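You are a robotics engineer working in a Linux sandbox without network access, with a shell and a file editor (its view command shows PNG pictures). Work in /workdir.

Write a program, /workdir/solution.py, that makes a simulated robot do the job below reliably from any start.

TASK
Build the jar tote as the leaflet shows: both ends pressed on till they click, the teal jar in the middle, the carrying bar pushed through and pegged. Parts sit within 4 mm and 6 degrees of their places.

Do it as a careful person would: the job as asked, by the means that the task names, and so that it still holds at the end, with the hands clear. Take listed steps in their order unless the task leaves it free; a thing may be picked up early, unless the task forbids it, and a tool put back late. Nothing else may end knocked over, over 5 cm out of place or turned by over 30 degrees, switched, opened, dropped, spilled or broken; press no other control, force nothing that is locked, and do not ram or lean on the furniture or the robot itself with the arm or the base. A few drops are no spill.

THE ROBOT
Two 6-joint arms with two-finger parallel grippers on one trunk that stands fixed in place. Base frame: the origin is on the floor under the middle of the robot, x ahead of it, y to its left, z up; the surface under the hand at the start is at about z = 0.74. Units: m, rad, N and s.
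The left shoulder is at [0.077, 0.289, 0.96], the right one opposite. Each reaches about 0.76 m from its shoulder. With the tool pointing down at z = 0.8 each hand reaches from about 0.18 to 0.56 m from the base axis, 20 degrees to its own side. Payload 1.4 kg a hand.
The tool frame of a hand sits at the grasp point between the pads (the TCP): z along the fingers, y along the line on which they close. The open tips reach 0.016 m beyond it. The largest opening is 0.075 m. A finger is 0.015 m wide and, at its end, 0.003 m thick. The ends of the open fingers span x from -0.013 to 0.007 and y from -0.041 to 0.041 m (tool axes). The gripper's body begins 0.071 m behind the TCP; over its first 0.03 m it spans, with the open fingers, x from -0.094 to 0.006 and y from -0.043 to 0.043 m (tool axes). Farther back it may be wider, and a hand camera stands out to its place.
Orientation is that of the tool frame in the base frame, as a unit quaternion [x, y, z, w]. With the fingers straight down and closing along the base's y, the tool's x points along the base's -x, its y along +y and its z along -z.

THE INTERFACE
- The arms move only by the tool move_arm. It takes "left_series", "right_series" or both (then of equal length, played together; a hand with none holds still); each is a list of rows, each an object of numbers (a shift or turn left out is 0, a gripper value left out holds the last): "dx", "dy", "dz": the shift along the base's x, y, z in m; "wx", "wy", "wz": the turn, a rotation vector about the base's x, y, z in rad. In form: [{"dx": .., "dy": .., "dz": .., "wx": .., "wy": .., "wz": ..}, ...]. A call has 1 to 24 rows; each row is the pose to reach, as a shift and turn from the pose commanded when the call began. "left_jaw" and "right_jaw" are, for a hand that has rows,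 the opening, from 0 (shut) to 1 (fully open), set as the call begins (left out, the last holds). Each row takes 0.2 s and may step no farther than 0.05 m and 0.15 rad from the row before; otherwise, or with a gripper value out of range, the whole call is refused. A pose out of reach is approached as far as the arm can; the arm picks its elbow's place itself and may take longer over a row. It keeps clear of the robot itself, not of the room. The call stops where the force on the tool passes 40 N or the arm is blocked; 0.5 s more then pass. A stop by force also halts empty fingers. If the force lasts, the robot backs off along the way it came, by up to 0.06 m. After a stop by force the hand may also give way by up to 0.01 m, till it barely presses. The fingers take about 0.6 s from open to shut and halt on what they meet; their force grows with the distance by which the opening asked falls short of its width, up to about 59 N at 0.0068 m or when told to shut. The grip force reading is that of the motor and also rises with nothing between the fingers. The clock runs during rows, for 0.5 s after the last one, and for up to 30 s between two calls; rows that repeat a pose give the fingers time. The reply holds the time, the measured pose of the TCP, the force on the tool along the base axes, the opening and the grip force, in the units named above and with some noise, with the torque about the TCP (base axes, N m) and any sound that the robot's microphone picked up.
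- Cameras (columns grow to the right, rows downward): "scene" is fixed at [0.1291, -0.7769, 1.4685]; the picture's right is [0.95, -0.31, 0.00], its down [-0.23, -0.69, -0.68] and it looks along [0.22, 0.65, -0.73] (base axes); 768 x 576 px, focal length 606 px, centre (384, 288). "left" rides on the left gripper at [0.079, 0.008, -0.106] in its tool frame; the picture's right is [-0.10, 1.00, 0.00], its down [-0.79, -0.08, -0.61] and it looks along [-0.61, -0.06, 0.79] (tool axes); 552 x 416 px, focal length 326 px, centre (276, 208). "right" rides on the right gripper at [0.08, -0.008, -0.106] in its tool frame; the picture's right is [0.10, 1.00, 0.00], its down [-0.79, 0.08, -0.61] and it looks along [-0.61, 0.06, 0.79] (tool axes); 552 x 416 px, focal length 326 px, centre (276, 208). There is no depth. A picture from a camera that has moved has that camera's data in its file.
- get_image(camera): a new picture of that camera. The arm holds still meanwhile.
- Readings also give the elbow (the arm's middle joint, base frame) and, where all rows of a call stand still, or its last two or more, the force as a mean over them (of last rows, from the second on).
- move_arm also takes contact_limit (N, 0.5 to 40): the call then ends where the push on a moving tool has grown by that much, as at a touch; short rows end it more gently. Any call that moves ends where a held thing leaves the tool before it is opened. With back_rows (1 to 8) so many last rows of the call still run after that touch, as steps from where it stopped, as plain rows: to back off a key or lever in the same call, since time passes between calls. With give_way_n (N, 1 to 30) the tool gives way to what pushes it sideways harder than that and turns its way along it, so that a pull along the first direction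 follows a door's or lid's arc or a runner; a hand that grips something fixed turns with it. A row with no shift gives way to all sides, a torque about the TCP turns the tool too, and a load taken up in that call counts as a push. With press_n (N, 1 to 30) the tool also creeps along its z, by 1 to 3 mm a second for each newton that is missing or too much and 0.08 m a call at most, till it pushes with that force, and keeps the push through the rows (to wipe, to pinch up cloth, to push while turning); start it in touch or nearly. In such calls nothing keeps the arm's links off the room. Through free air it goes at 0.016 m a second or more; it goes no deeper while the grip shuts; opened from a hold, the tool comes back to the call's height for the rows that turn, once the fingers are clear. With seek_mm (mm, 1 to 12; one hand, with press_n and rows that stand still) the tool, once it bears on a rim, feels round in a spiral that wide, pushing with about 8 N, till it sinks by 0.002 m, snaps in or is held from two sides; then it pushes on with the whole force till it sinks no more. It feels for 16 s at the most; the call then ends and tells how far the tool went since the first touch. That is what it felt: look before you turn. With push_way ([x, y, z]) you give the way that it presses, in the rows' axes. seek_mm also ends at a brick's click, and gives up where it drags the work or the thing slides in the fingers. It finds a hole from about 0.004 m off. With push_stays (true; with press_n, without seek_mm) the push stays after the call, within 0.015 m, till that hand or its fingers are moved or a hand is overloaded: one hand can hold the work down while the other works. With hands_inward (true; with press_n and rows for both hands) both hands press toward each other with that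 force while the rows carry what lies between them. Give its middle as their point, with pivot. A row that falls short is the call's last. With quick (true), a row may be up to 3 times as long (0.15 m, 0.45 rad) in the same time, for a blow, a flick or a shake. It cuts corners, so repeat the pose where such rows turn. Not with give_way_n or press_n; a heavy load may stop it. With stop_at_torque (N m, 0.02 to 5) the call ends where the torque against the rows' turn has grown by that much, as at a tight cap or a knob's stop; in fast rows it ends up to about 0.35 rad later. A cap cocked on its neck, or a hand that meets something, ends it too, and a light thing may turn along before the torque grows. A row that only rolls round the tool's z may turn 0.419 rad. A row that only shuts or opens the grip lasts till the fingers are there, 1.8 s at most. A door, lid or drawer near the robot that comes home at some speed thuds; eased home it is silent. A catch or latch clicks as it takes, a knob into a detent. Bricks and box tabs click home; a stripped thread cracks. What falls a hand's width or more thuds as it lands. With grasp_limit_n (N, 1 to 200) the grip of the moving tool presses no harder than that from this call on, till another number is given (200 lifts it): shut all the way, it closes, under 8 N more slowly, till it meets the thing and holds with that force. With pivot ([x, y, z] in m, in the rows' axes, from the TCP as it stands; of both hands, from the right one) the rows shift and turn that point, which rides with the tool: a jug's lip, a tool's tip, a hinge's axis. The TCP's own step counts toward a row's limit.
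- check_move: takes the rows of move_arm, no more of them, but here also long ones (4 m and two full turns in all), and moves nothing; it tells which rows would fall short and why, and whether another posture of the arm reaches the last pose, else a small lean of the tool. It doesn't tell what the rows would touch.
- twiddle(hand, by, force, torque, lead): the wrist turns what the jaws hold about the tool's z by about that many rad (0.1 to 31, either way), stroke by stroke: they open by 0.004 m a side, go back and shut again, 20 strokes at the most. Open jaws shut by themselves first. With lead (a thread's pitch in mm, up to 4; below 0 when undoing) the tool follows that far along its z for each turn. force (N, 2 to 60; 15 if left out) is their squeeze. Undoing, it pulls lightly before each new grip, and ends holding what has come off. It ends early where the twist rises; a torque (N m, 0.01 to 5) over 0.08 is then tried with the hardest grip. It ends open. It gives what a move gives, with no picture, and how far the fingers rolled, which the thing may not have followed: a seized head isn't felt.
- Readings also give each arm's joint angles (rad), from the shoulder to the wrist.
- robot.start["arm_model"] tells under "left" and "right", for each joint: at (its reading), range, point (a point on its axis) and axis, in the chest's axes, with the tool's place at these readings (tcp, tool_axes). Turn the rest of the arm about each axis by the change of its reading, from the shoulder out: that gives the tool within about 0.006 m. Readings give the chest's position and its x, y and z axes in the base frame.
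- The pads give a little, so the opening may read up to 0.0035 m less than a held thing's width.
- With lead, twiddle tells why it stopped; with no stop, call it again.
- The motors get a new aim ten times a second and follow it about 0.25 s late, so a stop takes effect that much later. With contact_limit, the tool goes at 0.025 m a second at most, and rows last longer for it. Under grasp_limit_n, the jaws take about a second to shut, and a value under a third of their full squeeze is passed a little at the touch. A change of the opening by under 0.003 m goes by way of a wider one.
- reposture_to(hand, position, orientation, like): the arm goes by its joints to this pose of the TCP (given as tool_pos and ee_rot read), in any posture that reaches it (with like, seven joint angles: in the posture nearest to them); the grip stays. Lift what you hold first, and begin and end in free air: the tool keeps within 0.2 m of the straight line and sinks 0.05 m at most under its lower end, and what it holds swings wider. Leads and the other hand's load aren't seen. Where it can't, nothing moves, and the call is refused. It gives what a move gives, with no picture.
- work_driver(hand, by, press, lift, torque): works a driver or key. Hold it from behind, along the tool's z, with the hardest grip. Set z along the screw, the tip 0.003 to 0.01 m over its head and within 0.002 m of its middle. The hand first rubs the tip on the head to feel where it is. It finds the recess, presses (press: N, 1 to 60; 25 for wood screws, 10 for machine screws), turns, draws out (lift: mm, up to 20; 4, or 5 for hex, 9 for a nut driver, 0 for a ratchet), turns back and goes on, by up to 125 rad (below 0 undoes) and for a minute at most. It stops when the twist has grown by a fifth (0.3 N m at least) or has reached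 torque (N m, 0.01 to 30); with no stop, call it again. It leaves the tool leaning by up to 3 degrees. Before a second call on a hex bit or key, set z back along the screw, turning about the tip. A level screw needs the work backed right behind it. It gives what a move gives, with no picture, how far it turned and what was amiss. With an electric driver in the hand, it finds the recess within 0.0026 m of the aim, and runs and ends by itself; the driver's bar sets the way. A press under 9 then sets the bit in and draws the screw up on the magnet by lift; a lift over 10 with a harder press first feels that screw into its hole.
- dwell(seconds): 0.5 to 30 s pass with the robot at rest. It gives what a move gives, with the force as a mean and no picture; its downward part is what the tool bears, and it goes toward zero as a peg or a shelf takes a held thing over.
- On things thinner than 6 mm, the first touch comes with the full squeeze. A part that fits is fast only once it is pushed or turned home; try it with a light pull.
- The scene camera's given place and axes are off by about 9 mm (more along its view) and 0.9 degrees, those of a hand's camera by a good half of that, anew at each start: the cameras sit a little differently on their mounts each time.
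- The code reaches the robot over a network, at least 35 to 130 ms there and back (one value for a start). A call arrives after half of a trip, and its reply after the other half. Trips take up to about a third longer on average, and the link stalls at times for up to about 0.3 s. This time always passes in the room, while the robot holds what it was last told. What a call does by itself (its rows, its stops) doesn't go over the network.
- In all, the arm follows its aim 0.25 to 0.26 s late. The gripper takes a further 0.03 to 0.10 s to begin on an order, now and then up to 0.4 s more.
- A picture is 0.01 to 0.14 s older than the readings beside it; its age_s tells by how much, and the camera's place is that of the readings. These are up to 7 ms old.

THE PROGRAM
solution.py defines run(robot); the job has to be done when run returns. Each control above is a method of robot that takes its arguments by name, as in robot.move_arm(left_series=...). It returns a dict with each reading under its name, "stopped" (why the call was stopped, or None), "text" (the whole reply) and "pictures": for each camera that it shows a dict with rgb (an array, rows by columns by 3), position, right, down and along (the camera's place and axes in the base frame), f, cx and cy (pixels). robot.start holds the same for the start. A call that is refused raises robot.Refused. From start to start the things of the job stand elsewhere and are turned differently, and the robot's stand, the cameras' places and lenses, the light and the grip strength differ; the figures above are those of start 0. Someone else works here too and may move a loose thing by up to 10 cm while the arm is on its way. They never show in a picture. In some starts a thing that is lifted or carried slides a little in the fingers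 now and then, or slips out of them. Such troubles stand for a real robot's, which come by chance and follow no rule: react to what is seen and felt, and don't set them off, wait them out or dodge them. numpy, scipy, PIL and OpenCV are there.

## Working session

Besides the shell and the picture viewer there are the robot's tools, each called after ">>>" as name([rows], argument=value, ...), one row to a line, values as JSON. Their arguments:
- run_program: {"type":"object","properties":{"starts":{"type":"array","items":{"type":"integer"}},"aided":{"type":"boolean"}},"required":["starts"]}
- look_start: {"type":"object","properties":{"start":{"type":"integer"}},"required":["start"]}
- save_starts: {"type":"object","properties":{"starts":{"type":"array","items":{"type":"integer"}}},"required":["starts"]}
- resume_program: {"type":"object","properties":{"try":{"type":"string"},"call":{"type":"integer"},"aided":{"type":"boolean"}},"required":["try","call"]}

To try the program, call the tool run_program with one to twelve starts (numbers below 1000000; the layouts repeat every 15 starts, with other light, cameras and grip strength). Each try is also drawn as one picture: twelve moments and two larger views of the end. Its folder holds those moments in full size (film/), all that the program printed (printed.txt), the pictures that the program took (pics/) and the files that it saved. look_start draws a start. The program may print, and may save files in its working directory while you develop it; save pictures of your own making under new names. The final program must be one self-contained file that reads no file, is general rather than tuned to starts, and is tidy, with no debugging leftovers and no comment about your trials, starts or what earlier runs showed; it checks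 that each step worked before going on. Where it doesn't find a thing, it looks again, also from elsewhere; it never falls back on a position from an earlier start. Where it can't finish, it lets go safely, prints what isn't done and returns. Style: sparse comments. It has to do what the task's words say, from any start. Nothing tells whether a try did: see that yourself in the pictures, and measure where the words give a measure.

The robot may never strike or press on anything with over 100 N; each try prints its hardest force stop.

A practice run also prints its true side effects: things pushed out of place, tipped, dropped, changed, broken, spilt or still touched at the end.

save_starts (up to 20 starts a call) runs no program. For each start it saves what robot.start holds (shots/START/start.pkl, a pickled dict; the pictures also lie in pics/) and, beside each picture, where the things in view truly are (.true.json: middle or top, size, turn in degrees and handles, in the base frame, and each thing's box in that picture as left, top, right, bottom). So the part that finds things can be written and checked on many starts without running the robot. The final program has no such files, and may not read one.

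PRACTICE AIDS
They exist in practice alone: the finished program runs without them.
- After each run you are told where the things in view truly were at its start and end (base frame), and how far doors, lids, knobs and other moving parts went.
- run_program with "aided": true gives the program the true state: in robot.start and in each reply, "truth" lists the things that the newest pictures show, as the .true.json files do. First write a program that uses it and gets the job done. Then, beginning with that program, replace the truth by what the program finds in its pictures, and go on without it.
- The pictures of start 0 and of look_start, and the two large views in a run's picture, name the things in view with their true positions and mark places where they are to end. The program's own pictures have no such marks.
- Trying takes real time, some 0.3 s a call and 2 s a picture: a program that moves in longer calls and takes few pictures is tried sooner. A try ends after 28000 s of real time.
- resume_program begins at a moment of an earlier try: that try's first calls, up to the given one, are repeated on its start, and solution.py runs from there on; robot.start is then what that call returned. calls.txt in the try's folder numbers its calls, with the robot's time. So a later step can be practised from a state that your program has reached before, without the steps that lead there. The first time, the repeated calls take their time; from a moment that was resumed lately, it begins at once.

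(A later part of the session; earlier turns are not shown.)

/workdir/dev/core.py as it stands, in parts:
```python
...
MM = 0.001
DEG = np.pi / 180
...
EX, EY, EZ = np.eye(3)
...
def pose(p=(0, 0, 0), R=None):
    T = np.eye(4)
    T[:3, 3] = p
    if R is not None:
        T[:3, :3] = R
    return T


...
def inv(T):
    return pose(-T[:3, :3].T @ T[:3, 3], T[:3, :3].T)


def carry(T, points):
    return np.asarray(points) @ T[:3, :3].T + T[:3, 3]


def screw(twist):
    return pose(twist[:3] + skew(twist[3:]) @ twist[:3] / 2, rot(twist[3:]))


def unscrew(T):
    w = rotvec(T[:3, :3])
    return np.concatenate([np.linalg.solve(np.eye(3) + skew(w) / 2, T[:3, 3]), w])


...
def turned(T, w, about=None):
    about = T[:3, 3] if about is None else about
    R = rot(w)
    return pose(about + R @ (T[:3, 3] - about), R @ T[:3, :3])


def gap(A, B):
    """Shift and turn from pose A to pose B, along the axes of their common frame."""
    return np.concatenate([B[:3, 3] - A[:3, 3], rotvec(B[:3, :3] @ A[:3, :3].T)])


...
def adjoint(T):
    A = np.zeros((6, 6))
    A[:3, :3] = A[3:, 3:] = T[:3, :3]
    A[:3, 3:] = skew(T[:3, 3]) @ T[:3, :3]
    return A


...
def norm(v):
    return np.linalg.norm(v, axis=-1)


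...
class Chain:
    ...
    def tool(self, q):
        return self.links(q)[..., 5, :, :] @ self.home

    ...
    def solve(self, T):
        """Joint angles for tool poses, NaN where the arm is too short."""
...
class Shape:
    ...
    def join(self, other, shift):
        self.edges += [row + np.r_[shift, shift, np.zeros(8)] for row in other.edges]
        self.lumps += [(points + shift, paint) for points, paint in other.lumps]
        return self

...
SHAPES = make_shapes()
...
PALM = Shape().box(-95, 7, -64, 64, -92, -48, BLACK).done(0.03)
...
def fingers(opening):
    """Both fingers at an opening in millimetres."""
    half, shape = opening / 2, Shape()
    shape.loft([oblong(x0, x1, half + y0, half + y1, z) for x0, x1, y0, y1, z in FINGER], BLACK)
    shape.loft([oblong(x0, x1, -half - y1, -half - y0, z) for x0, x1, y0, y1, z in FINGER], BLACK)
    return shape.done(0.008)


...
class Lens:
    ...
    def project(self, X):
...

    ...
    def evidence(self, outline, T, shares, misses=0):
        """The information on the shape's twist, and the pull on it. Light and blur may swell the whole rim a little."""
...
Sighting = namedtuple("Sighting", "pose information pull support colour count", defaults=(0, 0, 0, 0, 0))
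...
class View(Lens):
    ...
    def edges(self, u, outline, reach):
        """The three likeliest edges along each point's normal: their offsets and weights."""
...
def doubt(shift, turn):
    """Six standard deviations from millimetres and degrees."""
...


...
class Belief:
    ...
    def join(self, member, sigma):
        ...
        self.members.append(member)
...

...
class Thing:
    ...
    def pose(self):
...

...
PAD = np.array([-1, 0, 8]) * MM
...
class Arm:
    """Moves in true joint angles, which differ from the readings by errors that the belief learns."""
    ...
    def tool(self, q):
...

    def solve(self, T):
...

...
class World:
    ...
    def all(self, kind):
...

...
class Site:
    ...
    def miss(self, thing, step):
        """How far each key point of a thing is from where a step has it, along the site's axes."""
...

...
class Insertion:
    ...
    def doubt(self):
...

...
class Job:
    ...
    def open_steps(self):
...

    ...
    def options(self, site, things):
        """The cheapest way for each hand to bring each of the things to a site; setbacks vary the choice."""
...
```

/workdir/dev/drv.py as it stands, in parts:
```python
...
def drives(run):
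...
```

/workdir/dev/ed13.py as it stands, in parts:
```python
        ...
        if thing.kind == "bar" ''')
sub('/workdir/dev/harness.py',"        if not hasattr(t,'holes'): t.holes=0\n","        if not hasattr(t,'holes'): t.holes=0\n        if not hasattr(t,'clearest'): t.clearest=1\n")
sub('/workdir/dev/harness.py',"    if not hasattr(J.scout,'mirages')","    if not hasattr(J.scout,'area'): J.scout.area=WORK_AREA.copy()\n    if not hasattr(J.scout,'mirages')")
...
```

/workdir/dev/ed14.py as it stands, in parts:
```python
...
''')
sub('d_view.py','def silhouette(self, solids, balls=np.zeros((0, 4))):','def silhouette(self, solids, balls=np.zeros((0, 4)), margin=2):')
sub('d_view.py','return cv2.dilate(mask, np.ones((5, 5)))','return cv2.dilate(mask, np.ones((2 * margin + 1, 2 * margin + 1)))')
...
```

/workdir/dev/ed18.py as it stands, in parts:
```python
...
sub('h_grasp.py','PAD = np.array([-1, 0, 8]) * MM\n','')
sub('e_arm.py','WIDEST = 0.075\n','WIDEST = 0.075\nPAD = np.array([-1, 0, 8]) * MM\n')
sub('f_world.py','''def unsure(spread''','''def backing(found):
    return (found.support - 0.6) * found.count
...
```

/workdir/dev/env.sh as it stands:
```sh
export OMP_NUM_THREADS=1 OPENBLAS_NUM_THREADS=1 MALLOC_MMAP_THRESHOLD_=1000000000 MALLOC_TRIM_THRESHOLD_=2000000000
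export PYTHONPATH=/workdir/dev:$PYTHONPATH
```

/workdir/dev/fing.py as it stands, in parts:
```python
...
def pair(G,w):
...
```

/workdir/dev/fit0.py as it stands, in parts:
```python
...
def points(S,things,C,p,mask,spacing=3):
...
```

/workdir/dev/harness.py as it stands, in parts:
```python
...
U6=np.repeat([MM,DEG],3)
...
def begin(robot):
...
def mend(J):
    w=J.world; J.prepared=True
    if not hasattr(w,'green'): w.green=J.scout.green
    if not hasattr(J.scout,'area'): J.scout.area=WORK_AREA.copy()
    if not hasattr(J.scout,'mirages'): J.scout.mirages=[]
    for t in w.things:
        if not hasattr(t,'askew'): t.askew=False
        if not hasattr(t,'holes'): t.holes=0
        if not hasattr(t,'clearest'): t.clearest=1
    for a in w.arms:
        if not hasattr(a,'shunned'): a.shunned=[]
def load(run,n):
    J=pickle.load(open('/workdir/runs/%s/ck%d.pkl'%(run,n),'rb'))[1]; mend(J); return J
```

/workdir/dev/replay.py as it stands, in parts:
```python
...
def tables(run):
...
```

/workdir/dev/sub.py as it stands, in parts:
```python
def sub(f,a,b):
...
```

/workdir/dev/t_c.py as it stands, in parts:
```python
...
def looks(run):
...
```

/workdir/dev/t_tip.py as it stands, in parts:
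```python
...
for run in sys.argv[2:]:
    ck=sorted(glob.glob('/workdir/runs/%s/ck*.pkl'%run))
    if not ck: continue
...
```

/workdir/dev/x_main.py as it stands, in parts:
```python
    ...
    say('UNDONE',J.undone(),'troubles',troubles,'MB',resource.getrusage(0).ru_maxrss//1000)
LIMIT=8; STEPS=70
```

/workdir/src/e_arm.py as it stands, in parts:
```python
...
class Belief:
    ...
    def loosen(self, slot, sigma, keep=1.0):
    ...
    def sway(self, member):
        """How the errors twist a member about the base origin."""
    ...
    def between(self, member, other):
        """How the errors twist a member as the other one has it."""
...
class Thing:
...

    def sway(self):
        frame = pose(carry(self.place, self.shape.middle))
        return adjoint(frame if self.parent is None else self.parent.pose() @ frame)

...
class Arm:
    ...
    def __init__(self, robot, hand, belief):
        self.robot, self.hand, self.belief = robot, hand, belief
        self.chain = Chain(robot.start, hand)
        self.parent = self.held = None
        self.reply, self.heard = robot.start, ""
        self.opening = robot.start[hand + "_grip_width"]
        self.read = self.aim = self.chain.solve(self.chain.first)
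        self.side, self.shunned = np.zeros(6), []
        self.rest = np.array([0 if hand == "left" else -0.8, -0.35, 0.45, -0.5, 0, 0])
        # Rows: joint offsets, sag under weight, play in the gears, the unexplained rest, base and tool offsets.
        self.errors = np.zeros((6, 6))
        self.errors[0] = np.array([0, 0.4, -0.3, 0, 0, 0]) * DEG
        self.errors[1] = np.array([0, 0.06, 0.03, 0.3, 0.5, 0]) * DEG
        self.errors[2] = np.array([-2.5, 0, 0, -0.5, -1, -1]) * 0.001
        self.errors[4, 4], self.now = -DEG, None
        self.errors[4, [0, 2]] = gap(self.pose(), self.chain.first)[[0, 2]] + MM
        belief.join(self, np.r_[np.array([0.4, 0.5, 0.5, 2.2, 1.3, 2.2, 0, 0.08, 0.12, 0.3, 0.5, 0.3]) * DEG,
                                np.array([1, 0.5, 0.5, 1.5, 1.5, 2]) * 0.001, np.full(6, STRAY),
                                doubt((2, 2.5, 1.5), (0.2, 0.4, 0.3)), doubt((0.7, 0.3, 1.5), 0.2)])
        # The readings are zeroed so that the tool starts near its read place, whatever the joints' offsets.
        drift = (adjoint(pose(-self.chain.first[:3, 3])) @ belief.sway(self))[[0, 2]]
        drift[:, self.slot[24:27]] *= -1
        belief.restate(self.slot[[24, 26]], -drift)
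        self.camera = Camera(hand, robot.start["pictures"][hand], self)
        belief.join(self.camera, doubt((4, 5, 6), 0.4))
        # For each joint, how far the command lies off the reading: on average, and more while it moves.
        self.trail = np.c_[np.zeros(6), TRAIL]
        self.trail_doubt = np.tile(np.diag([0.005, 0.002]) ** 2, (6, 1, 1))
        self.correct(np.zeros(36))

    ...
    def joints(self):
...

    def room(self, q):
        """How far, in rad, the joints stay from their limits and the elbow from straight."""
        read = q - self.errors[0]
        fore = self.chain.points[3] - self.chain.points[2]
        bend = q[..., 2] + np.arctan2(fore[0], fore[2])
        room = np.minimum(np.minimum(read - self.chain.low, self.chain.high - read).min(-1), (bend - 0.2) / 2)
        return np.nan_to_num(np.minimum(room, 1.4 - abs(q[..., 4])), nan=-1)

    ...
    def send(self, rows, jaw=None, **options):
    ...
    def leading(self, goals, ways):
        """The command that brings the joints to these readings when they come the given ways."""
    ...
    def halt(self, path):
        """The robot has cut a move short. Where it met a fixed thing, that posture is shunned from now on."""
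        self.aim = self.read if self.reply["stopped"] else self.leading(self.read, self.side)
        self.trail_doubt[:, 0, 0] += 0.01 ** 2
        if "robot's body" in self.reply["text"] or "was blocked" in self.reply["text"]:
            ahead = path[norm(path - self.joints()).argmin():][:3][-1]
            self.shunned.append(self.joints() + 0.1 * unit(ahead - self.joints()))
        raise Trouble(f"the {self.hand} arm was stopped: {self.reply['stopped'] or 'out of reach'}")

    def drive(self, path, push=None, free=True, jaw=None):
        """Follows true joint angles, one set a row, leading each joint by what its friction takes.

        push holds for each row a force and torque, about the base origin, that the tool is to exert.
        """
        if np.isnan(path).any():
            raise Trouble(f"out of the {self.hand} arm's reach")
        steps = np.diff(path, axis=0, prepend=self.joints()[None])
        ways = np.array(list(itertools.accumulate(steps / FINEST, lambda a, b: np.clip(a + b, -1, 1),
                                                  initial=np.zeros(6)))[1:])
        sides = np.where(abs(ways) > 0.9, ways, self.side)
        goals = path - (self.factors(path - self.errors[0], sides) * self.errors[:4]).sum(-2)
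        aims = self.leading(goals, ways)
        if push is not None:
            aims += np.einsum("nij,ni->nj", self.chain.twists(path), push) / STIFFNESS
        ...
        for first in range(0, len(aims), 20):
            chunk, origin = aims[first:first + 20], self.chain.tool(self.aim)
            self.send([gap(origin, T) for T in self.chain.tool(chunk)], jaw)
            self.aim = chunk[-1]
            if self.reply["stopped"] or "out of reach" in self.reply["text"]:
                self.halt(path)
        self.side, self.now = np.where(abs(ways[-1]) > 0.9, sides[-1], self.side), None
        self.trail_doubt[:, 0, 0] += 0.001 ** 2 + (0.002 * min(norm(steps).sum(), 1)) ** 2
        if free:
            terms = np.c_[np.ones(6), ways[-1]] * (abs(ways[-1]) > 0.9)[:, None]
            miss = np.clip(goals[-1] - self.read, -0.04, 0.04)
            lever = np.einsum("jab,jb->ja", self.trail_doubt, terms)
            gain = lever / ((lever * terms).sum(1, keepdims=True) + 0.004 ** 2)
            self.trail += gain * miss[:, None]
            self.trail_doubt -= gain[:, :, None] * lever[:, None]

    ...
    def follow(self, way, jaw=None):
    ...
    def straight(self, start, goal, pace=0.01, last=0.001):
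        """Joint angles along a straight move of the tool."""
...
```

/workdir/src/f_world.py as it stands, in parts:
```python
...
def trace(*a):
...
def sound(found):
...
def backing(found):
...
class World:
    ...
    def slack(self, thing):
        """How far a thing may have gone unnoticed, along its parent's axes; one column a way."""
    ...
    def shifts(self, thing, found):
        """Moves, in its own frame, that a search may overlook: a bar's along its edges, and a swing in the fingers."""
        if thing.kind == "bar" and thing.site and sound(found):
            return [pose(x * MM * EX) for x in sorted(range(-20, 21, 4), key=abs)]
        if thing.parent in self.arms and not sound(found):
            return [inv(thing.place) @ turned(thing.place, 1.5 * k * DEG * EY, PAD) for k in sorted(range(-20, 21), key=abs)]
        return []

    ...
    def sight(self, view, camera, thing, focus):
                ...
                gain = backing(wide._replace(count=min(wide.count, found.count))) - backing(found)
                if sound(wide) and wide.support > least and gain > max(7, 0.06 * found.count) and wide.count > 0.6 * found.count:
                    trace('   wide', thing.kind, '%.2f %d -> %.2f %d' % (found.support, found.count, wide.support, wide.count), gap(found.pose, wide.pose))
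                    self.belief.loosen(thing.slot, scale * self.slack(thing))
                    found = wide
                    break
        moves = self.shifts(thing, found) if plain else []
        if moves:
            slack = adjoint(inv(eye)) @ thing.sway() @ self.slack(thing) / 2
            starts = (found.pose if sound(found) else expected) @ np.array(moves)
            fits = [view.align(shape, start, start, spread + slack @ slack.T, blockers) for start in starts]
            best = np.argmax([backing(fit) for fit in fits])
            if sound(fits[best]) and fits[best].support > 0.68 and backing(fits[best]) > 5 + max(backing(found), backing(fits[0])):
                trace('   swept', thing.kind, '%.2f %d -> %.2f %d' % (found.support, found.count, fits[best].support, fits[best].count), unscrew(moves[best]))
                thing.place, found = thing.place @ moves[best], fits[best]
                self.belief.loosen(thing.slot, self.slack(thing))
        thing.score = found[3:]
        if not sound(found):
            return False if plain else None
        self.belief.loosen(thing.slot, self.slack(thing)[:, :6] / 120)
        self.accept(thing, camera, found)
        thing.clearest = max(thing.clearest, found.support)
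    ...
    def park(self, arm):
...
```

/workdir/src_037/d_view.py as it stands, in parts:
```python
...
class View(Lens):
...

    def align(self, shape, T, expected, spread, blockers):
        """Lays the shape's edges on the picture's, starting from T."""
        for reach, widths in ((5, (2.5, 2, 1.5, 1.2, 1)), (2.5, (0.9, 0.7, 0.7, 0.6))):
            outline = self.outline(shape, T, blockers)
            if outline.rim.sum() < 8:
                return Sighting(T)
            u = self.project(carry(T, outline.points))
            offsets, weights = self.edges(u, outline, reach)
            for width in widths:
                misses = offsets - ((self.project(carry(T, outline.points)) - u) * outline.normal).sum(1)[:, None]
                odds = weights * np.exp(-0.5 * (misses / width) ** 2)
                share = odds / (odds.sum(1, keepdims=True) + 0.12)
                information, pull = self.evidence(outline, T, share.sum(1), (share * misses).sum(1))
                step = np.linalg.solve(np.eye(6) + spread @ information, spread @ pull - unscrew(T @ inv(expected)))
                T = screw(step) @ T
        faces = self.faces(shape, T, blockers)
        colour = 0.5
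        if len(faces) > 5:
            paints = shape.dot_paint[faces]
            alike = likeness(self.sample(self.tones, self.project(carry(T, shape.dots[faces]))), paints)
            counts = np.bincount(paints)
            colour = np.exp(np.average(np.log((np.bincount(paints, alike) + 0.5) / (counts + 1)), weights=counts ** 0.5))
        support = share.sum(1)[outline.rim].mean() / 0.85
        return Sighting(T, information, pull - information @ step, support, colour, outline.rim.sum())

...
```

View /workdir/dev/m1.png

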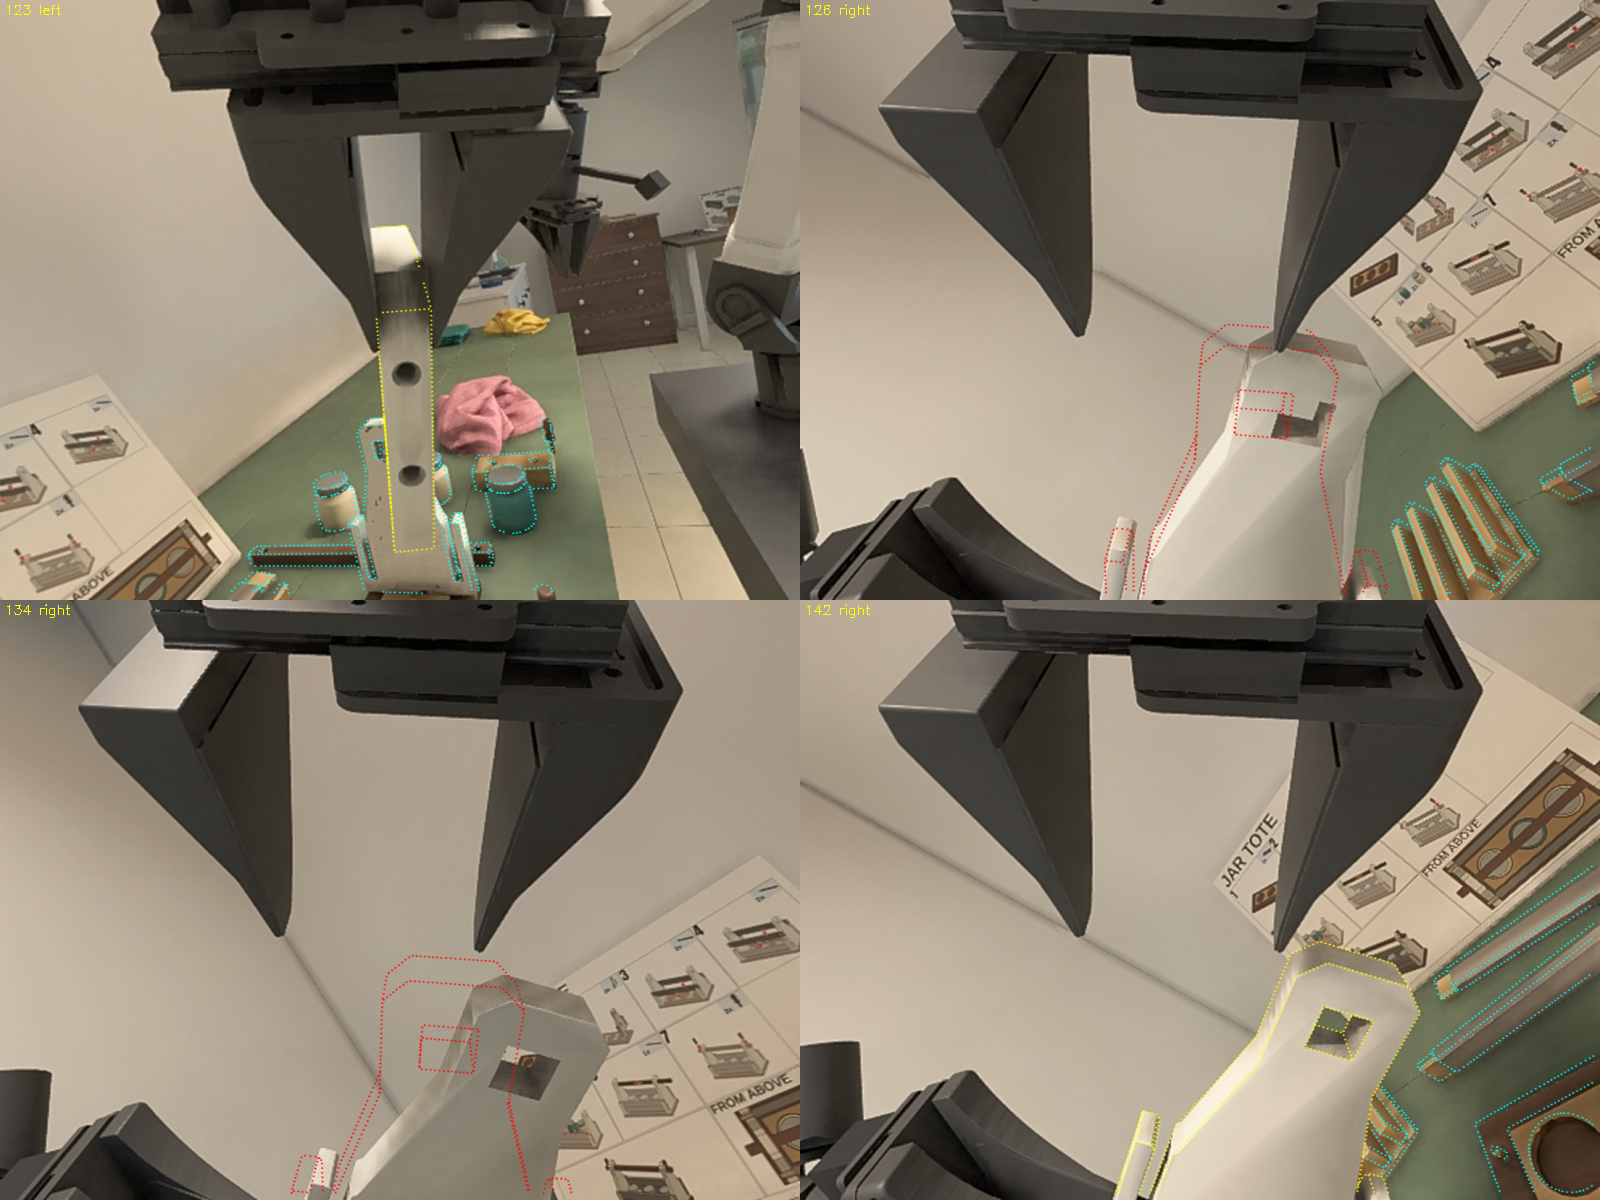

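```bash
cd /workdir/dev; . ./env.sh; cat > t_sw.py <<'EOF'
from harness import *
from t_c import looks
import glob,time
core.trace=lambda *a: None
def align(self, shape, T, expected, spread, blockers,stages):
    for reach, widths in stages:
        outline = self.outline(shape, T, blockers,6)
        if outline.rim.sum() < 8: return T
        u = self.project(carry(T, outline.points))
        offsets, weights = self.edges(u, outline, reach)
        for width in widths:
            misses = offsets - ((self.project(carry(T, outline.points)) - u) * outline.normal).sum(1)[:, None]
            odds = weights * np.exp(-0.5 * (misses / width) ** 2)
            share = odds / (odds.sum(1, keepdims=True) + 0.12)
            information, pull = self.evidence(outline, T, share.sum(1)/width**2, (share * misses).sum(1)/width**2)
            step = np.linalg.solve(np.eye(6) + spread @ information, spread @ pull - unscrew(T @ inv(expected)))
            T = screw(step) @ T
    return T
for run,ns in (('040_start250',(126,134,142,151)),('038_start250',(131,139,147,155,157))):
    w=pickle.load(open(sorted(glob.glob('/workdir/runs/%s/ck*.pkl'%run))[0],'rb'))[1].world; tables={a.hand:a.camera.table for a in w.arms}
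    for L in looks(run):
        if L['n'] not in ns: continue
        th=L['things']; i=[j for j,t in enumerate(th) if t[0]=='end' and t[4]][0]; T=th[i][1]; tool=L['arms'][0][1]; shape=SHAPES['end']
        view=View(dict(rgb=cv2.imdecode(L['jpg'],1),f=L['f'],cx=L['cx'],cy=L['cy']),tables[L['cam']])
        bl=([(s,A,.001) for o,A in L['arms'] for s in (fingers(round(o/MM)),PALM)],L['balls'])
        place=inv(tool)@T; A=adjoint(tool@pose(carry(place,shape.middle)))
        base=A*doubt(2,.7); out=[]
        for name,scale,step,stages in (('now',.5,1.5,()),('full',1,1.5,()),('c12',1,3,((12,(6,5,4,3)),)),('c16',1,3,((16,(8,7,6,5,4,3)),)),('c16x',1.5,3,((16,(8,7,6,5,4,3)),))):
            sl=A*doubt((5,.3,5),(.5,6,.5))*scale; spread=base@base.T+sl@sl.T; t0=time.time(); fits=[]
            for a in np.arange(-30,30.1,step):
                S=tool@turned(place,a*DEG*EY,PAD); fits.append(view.align(shape,align(view,shape,S,S,spread,bl,stages),S,spread,bl))
            b=np.array([f.support for f in fits]); out.append('%s %.2f n%d %.1fs'%(name,b.max(),(b>.8).sum(),time.time()-t0))
        print(run,L['n'],' | '.join(out))
EOF
python t_sw.py
```

```text
040_start250 126 now 0.56 n0 0.5s | full 0.56 n0 0.5s | c12 0.89 n1 0.3s | c16 0.90 n2 0.4s | c16x 0.89 n2 0.4s
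040_start250 134 now 0.58 n0 0.5s | full 0.55 n0 0.5s | c12 0.93 n1 0.3s | c16 0.93 n1 0.4s | c16x 0.92 n1 0.3s
040_start250 142 now 0.54 n0 0.6s | full 0.54 n0 0.6s | c12 0.93 n1 0.4s | c16 0.93 n2 0.4s | c16x 0.93 n2 0.4s
040_start250 151 now 0.89 n1 0.7s | full 0.88 n1 0.6s | c12 0.90 n2 0.4s | c16 0.90 n2 0.4s | c16x 0.90 n2 0.4s
038_start250 131 now 0.54 n0 0.5s | full 0.54 n0 0.7s | c12 0.92 n1 0.5s | c16 0.93 n2 0.5s | c16x 0.92 n2 0.5s
038_start250 139 now 0.67 n0 0.7s | full 0.68 n0 0.7s | c12 0.91 n1 0.5s | c16 0.92 n2 0.5s | c16x 0.92 n2 0.5s
038_start250 147 now 0.43 n0 0.7s | full 0.43 n0 0.7s | c12 0.49 n0 0.5s | c16 0.47 n0 0.6s | c16x 0.47 n0 0.6s
038_start250 155 now 0.45 n0 0.7s | full 0.45 n0 0.7s | c12 0.49 n0 0.5s | c16 0.51 n0 0.6s | c16x 0.50 n0 0.5s
038_start250 157 now 0.90 n2 0.8s | full 0.91 n2 0.8s | c12 0.91 n2 0.6s | c16 0.91 n3 0.6s | c16x 0.91 n3 0.6s
```

```bash
cd /workdir/dev; . ./env.sh; cat > ed19.py <<'EOF'
from sub import *
sub('d_view.py','''    def align(self, shape, T, expected, spread, blockers):
        """Lays the shape's edges on the picture's, starting from T."""
        for reach, widths in ((5, (2.5, 2, 1.5, 1.2, 1)), (2.5, (0.9, 0.7, 0.7, 0.6))):
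''','''    def align(self, shape, T, expected, spread, blockers, coarse=False):
        """Lays the shape's edges on the picture's, starting from T."""
        passes = (16, (8, 7, 6, 5, 4, 3)), (5, (2.5, 2, 1.5, 1.2, 1)), (2.5, (0.9, 0.7, 0.7, 0.6))
        for reach, widths in passes if coarse else passes[1:]:
''')
sub('d_view.py','''                share = odds / (odds.sum(1, keepdims=True) + 0.12)
''','''                share = odds / (odds.sum(1, keepdims=True) + 0.12) / (width ** 2 if reach > 5 else 1)
''')
sub('f_world.py','''@ self.slack(thing) / 2
            starts''','''@ self.slack(thing) * (0.5 if sound(found) else 1)
            starts''')
sub('f_world.py','''spread + slack @ slack.T, blockers) for start in starts]''','''spread + slack @ slack.T, blockers, not sound(found)) for start in starts]''')
sub('f_world.py','''turned(thing.place, 1.5 * k * DEG * EY, PAD) for k in sorted(range(-20, 21), key=abs)]''','''turned(thing.place, a * DEG * EY, PAD) for a in sorted(range(-30, 31, 2), key=abs)]''')
sub('f_world.py','''            if sound(fits[best]) and fits[best].support > 0.68 and backing(fits[best]) > 5 + max(backing(found), backing(fits[0])):
''','''            rivals = [found, fits[0]] if sound(found) else [found]
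            if sound(fits[best]) and fits[best].support > 0.75 and backing(fits[best]) > 5 + max(map(backing, rivals)):
''')
sub('e_arm.py','(bend - 0.2) / 2)','(bend - 0.3) / 2)')
sub('e_arm.py','''        self.aim = self.read if self.reply["stopped"] else self.leading(self.read, self.side)
''','''        self.aim, self.adrift = self.read, 0 if self.reply["stopped"] else 3
''')
sub('e_arm.py','''self.side, self.shunned = np.zeros(6), []''','''self.side, self.shunned, self.adrift = np.zeros(6), [], 0''')
sub('e_arm.py','''        if free:
            terms''','''        if free and self.adrift:
            # After a row out of reach, the pose that the robot counts from is known only roughly.
            self.aim = self.aim + (self.read - goals[-1]) / (4 - self.adrift)
            self.adrift -= 1
        elif free:
            terms''')
sub('e_arm.py','''            self.trail += gain * miss[:, None]
''','''            self.trail = np.clip(self.trail + gain * miss[:, None], -0.04, 0.04)
''')
sub('/workdir/dev/harness.py',"        if not hasattr(a,'shunned'): a.shunned=[]\n","        if not hasattr(a,'shunned'): a.shunned=[]\n        if not hasattr(a,'adrift'): a.adrift=0\n")
EOF
python ed19.py; python build.py; sed -n '/def sight/,/def accept/p' ../src/f_world.py
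cat > ../solution.py <<'EOF'
import sys; sys.path.insert(0,'/workdir/dev')
import harness
from harness import *
def run(robot):
    bot,J=begin(robot); J=Job(bot); w=J.world; a=w.arms[0]; rng=np.random.default_rng(0)
    def tour(word):
        out=[]
        for q in ([0,-.2,.3,-.5,0,0],[-.1,.2,-.1,-.4,.3,.5],[-.3,.0,0.,-.9,-.5,-.8],[0,.2,-.2,-.3,0,0],[0,-.35,.45,-.5,0,0]):
            q=np.array(q); a.follow([a.joints(),q]); out.append(gap(a.tool(q),a.pose())/U6)
        print(word,norm(np.array(out)[:,:3]).round(1),np.array(out)[-1].round(1),(a.trail[:,0]*1e3).round())
    w.park(w.arms[1]); a.follow([a.joints(),a.rest]); tour('before'); tour('before')
    for k in range(2):
        a.follow([a.joints(),np.array([-.4,.55,-.9,-.1,0,0])])
        try:
            T=a.pose(); a.send([[.01*i,0,.01*i,0,0,0] for i in range(1,10)]); print([l for l in a.reply['text'].split('\n') if 'reach' in l]); a.halt(a.joints()[None])
        except Trouble as e: print(e)
        tour('after'); tour('after')
EOF
```

```text
2677 lines
    def sight(self, view, camera, thing, focus):
        """Looks for one thing where it is expected. None if it is out of sight, else whether it is there."""
        eye = camera.pose()
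        shape, expected, blockers = self.stage(thing, eye, self.robot_parts(camera, eye), focus)
        spread = self.belief.spread(thing, camera)
        if self.vagueness(thing, camera) > 0.008:
            if STOCK[thing.kind] > 1 and self.vagueness(self.all("floor")[0], camera, thing.middle()) > 0.008:
                return None
            found = max((view.find(shape, expected, spread, blockers, self.rng) for _ in range(3)),
                        key=lambda found: found.support * (found.count > 20))
            share = found.count / view.whole(shape, found.pose)
            if found.support < 0.7 or (share < 0.4 and not (thing in focus and found.support > 0.85 and found.count > 50)):
                return None if share < 0.6 else False
        else:
            found = view.find(shape, expected, spread, blockers, self.rng)
        if found.count < 14:
            return None
        plain = found.count > min(100, 0.3 * view.whole(shape, found.pose))
        if plain and (thing in focus or found.support < 0.7):
            own = thing.parent is not None and thing.parent is camera.parent
            least = 0.8 if thing.parent in self.arms and not own else 0.68
            for scale in (1,) if sound(found) else (1, 1, 2, 3) if own else (1, 1, 1):
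                slack = scale * adjoint(inv(eye)) @ thing.sway() @ self.slack(thing)
                wide = view.find(shape, expected, spread + slack @ slack.T, blockers, self.rng)
                gain = backing(wide._replace(count=min(wide.count, found.count))) - backing(found)
                if sound(wide) and wide.support > least and gain > max(7, 0.06 * found.count) and wide.count > 0.6 * found.count:
                    trace('   wide', thing.kind, '%.2f %d -> %.2f %d' % (found.support, found.count, wide.support, wide.count), gap(found.pose, wide.pose))
                    self.belief.loosen(thing.slot, scale * self.slack(thing))
                    found = wide
                    break
        moves = self.shifts(thing, found) if plain else []
        if moves:
            slack = adjoint(inv(eye)) @ thing.sway() @ self.slack(thing) * (0.5 if sound(found) else 1)
            starts = (found.pose if sound(found) else expected) @ np.array(moves)
            fits = [view.align(shape, start, start, spread + slack @ slack.T, blockers, not sound(found)) for start in starts]
            best = np.argmax([backing(fit) for fit in fits])
            rivals = [found, fits[0]] if sound(found) else [found]
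            if sound(fits[best]) and fits[best].support > 0.75 and backing(fits[best]) > 5 + max(map(backing, rivals)):
                trace('   swept', thing.kind, '%.2f %d -> %.2f %d' % (found.support, found.count, fits[best].support, fits[best].count), unscrew(moves[best]))
                thing.place, found = thing.place @ moves[best], fits[best]
                self.belief.loosen(thing.slot, self.slack(thing))
        thing.score = found[3:]
        if not sound(found):
            return False if plain else None
        self.belief.loosen(thing.slot, self.slack(thing)[:, :6] / 120)
        self.accept(thing, camera, found)
        thing.clearest = max(thing.clearest, found.support)
        if thing.kind == "bar" and thing.site is None:
            thing.holes = np.clip(thing.holes + holes_agree(view, found.pose, blockers), -4, 4)
        return True

    def accept(self, thing, camera, found):
```

>>> run_program(starts=[0], aided=true)

```text
start 0: the program ran to its end; ended at 150 s after 53 calls; force stops 0; side effects: none; picture: runs/042_start0/film.png
truly, at the start (base frame, m): tote floor middle [0.384, -0.024, 0.751], turned -91.0 degrees; turned peg middle [0.24, -0.507, 0.766], turned 113.0 degrees; turned peg middle [0.31, -0.492, 0.766], turned 152.0 degrees; side slat middle [0.481, -0.038, 0.754], turned -93.0 degrees; side slat middle [0.293, 0.004, 0.754], turned -90.0 degrees; side slat middle [0.237, 0.205, 0.754], turned -94.0 degrees; side slat middle [0.396, 0.268, 0.754], turned 96.0 degrees; painted jar middle [0.447, -0.324, 0.77], turned -41.0 degrees; painted jar middle [0.257, -0.313, 0.77], turned 3.0 degrees; painted jar middle [0.33, -0.315, 0.77], turned -101.0 degrees; carrying bar middle [0.402, -0.235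, 0.748], turned -5.0 degrees; tote end middle [0.519, 0.258, 0.833], turned -99.0 degrees; tote end middle [0.508, 0.189, 0.833], turned -99.0 degrees; slotted stand middle [0.513, 0.224, 0.758], turned -99.0 degrees; peg block middle [0.295, -0.405, 0.754], turned -90.0 degrees; leaflet middle [0.713, 0.013, 0.873], turned -87.0 degrees
truly, at the end (base frame, m): tote floor middle [0.384, -0.024, 0.751], turned -91.0 degrees; turned peg middle [0.24, -0.507, 0.766], turned 113.0 degrees; turned peg middle [0.31, -0.492, 0.766], turned 152.0 degrees; side slat middle [0.481, -0.038, 0.754], turned -93.0 degrees; side slat middle [0.293, 0.004, 0.754], turned -90.0 degrees; side slat middle [0.396, 0.268, 0.754], turned 96.0 degrees; painted jar middle [0.447, -0.324, 0.77], turned -41.0 degrees; painted jar middle [0.257, -0.313, 0.77], turned 3.0 degrees; painted jar middle [0.33, -0.315, 0.77], turned -101.0 degrees; carrying bar middle [0.402, -0.235, 0.748], turned -5.0 degrees; tote end middle [0.519, 0.258, 0.833], turned -99.0 degrees; tote end middle [0.508, 0.189, 0.833], turned -99.0 degrees; peg block middle [0.295, -0.405, 0.754], turned -90.0 degrees; small pink t-shirt middle [0.372, -0.606, 0.766]; slotted stand middle [0.513, 0.224, 0.758], turned -99.0 degrees
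before [1.8 0.6 3.2 2.1 1.7] [-0.4  0.4  1.6 -0.2 -0.3 -0. ] [-2. -3.  3. -3.  1.  2.]
before [1.  1.7 0.9 0.7 1.3] [ 0.5  0.9  0.8  0.3 -0.   0.1] [-1. -3.  2. -1. -0.  1.]
['left hand out of reach, approached as far as the arm can: row 1 (row 1: joint 4 at its end (1 is at the shoulder); short by 0.008 m and 0.0 rad)']
the left arm was stopped: out of reach
after [11.9  3.8  2.9  0.5  0.7] [ 0.4  0.2  0.6 -0.2  0.2 -0. ] [-1. -8.  8. -4.  1. -2.]
after [2.1 1.9 1.3 1.  1.5] [-1.4  0.4  0.3  0.2  0.4  0.1] [-0. -6.  9. -5.  4. -0.]
['left hand out of reach, approached as far as the arm can: row 1 (row 1: joint 4 at its end (1 is at the shoulder); short by 0.008 m and 0.0 rad)']
the left arm was stopped: out of reach
after [13.6  1.9  2.7  1.1  0.6] [-0.3  0.5  0.2  0.3  0.1  0.5] [  2. -11.  19. -11.   3.   2.]
after [1.6 2.  1.2 2.5 1.3] [-0.8  0.3 -0.9  0.1 -0.  -0. ] [  1. -10.  19. -11.   2.   6.]
```

```bash
cd /workdir/dev; . ./env.sh; python - <<'EOF'
import pickle,glob,numpy as np
out=[]
for f in sorted(glob.glob('/workdir/runs/03[4568]_*/drives.pkl')):
    h=open(f,'rb'); b=[]
    while True:
        try: d=pickle.load(h)
        except EOFError: break
        b.append((round(d['path'][:,2].min()+1.33,2),d['n'],d['held']))
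    out.append((min(b,key=lambda x:x[0]),f.split('/')[-2]))
for o in sorted(out,key=lambda o:o[0][0])[:14]: print(o)
EOF
```

```text
((np.float64(0.21), 367, 'bar'), '035_start229')
((np.float64(0.28), 190, 'slat'), '035_start234')
((np.float64(0.29), 247, 'slat'), '034_start219')
((np.float64(0.29), 199, 'slat'), '035_start224')
((np.float64(0.29), 324, None), '035_start226')
((np.float64(0.3), 299, 'bar'), '034_start222')
((np.float64(0.31), 336, None), '036_start238')
((np.float64(0.32), 196, 'slat'), '034_start215')
((np.float64(0.33), 239, None), '034_start211')
((np.float64(0.34), 188, 'slat'), '038_start254')
((np.float64(0.37), 184, 'slat'), '035_start223')
((np.float64(0.37), 311, 'bar'), '036_start237')
((np.float64(0.38), 167, 'slat'), '034_start221')
((np.float64(0.38), 192, 'slat'), '036_start239')
```

```bash
cd /workdir/dev; . ./env.sh; cat > t_bend.py <<'EOF'
from harness import *
import glob
core.trace=lambda *a: None
def room(m):
    def f(self,q):
        read = q - self.errors[0]; fore = self.chain.points[3] - self.chain.points[2]; bend = q[..., 2] + np.arctan2(fore[0], fore[2])
        r = np.minimum(np.minimum(read - self.chain.low, self.chain.high - read).min(-1), (bend - m) / 2)
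        return np.nan_to_num(np.minimum(r, 1.4 - abs(q[..., 4])), nan=-1)
    return f
for run,n in (('035_start229',367),('035_start234',190),('034_start219',247),('035_start224',199),('034_start222',299),('034_start215',196),('038_start254',188),('035_start223',184)):
    ns=sorted(int(f.split('ck')[-1][:-4]) for f in glob.glob('/workdir/runs/%s/ck*.pkl'%run)); k=max(x for x in ns if x<n)
    J=load(run,k)
    if any(a.held for a in J.world.arms): k=max(x for x in ns if x<k); J=load(run,k)
    sites=J.open_steps()[0]; things=[t for t in J.world.all(sites[0].kind) if t.site is None or t.kind=='bar']; out=[]
    for m in (.2,.3,.4):
        Arm.room=room(m); out.append(round(min(p[0] for s in sites for p in J.options(s,things)),2))
    print(run,k,sites[0].name,out)
EOF
python t_bend.py
```

```text
035_start229 339 bar's first end [np.float64(2.82), np.float64(3.33), np.float64(inf)]
035_start234 178 upper slat [np.float64(5.4), np.float64(inf), np.float64(inf)]
034_start219 234 upper slat [np.float64(5.27), np.float64(inf), np.float64(inf)]
035_start224 182 upper slat [np.float64(6.21), np.float64(6.49), np.float64(6.93)]
034_start222 282 bar's first end [np.float64(3.45), np.float64(3.92), np.float64(8.15)]
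034_start215 183 upper slat [np.float64(2.87), np.float64(3.13), np.float64(3.32)]
038_start254 177 upper slat [np.float64(5.19), np.float64(5.27), np.float64(5.52)]
035_start223 172 upper slat [np.float64(3.29), np.float64(3.51), np.float64(3.75)]
```

```bash
cd /workdir/dev; . ./env.sh; cat > ed20.py <<'EOF'
from sub import *
between('e_arm.py','''    def room(self, q):''','''    def sway(self):
        q, T, factors''','''    def bend(self, q):
        fore = self.chain.points[3] - self.chain.points[2]
        return q[..., 2] + np.arctan2(fore[0], fore[2])

    def room(self, q):
        """How far, in rad, the joints stay from their limits and the elbow from straight."""
        read = q - self.errors[0]
        room = np.minimum(np.minimum(read - self.chain.low, self.chain.high - read).min(-1), (self.bend(q) - 0.2) / 2)
        return np.nan_to_num(np.minimum(room, 1.4 - abs(q[..., 4])), nan=-1)

''')
sub('e_arm.py','''        if np.isnan(path).any():
            raise''','''        if np.isnan(path).any() or self.bend(path[-1]) < 0.15:
            raise''')
between('f_world.py','''        moves = self.shifts(thing, found) if plain else []''','''        thing.score''','''        if plain and self.shifts(thing, found):
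            found = self.sweep(view, camera, thing, found if sound(found) else Sighting(expected), spread, blockers) or found
''')
sub('f_world.py','''    def accept(self''','''    def sweep(self, view, camera, thing, found, spread, blockers):
        """Tries a thing at each of its shifts, and puts it at one that fits clearly better."""
        moves, lost = self.shifts(thing, found), not sound(found)
        slack = adjoint(inv(camera.pose())) @ thing.sway() @ self.slack(thing) * (1 if lost else 0.5)
        fits = [view.align(thing.shape, start, start, spread + slack @ slack.T, blockers, lost) for start in found.pose @ moves]
        best, move = max(zip(fits, moves), key=lambda pair: backing(pair[0]))
        if sound(best) and best.support > 0.75 and backing(best) > 5 + max(backing(found), 0 if lost else backing(fits[0])):
            trace('   swept', thing.kind, '%.2f %d -> %.2f %d' % (found.support, found.count, best.support, best.count), unscrew(move))
            thing.place = thing.place @ move
            self.belief.loosen(thing.slot, self.slack(thing))
            return best
        return None

    def accept(self''')
EOF
python ed20.py; python build.py; python t_fit37.py 254 405 418 436 441 456; sed -i 's/^LIMIT=8; /LIMIT=14; /' x_main.py; python build.py
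```

```text
2683 lines
418 ['floor', 'end', 'bar'] bar x 1.4 sd 4.3 ends at top [np.float64(115.1), np.float64(-114.6)] [ 0.42 -0.08  0.75] [-0.01 -1.  ]
436 ['end', 'bar', 'end', 'floor'] bar x 10.0 sd 1.8 ends at top [np.float64(113.6), np.float64(-115.5)] [ 0.42 -0.08  0.75] [-0. -1.]
441 ['floor', 'bar', 'end', 'end'] bar x 10.6 sd 0.5 ends at top [np.float64(115.2), np.float64(-114.7)] [ 0.42 -0.08  0.75] [ 0. -1.]
456 ['floor', 'bar', 'end', 'end'] bar x 10.7 sd 0.5 ends at top [np.float64(115.0), np.float64(-114.6)] [ 0.42 -0.08  0.75] [ 0. -1.]
2683 lines
```

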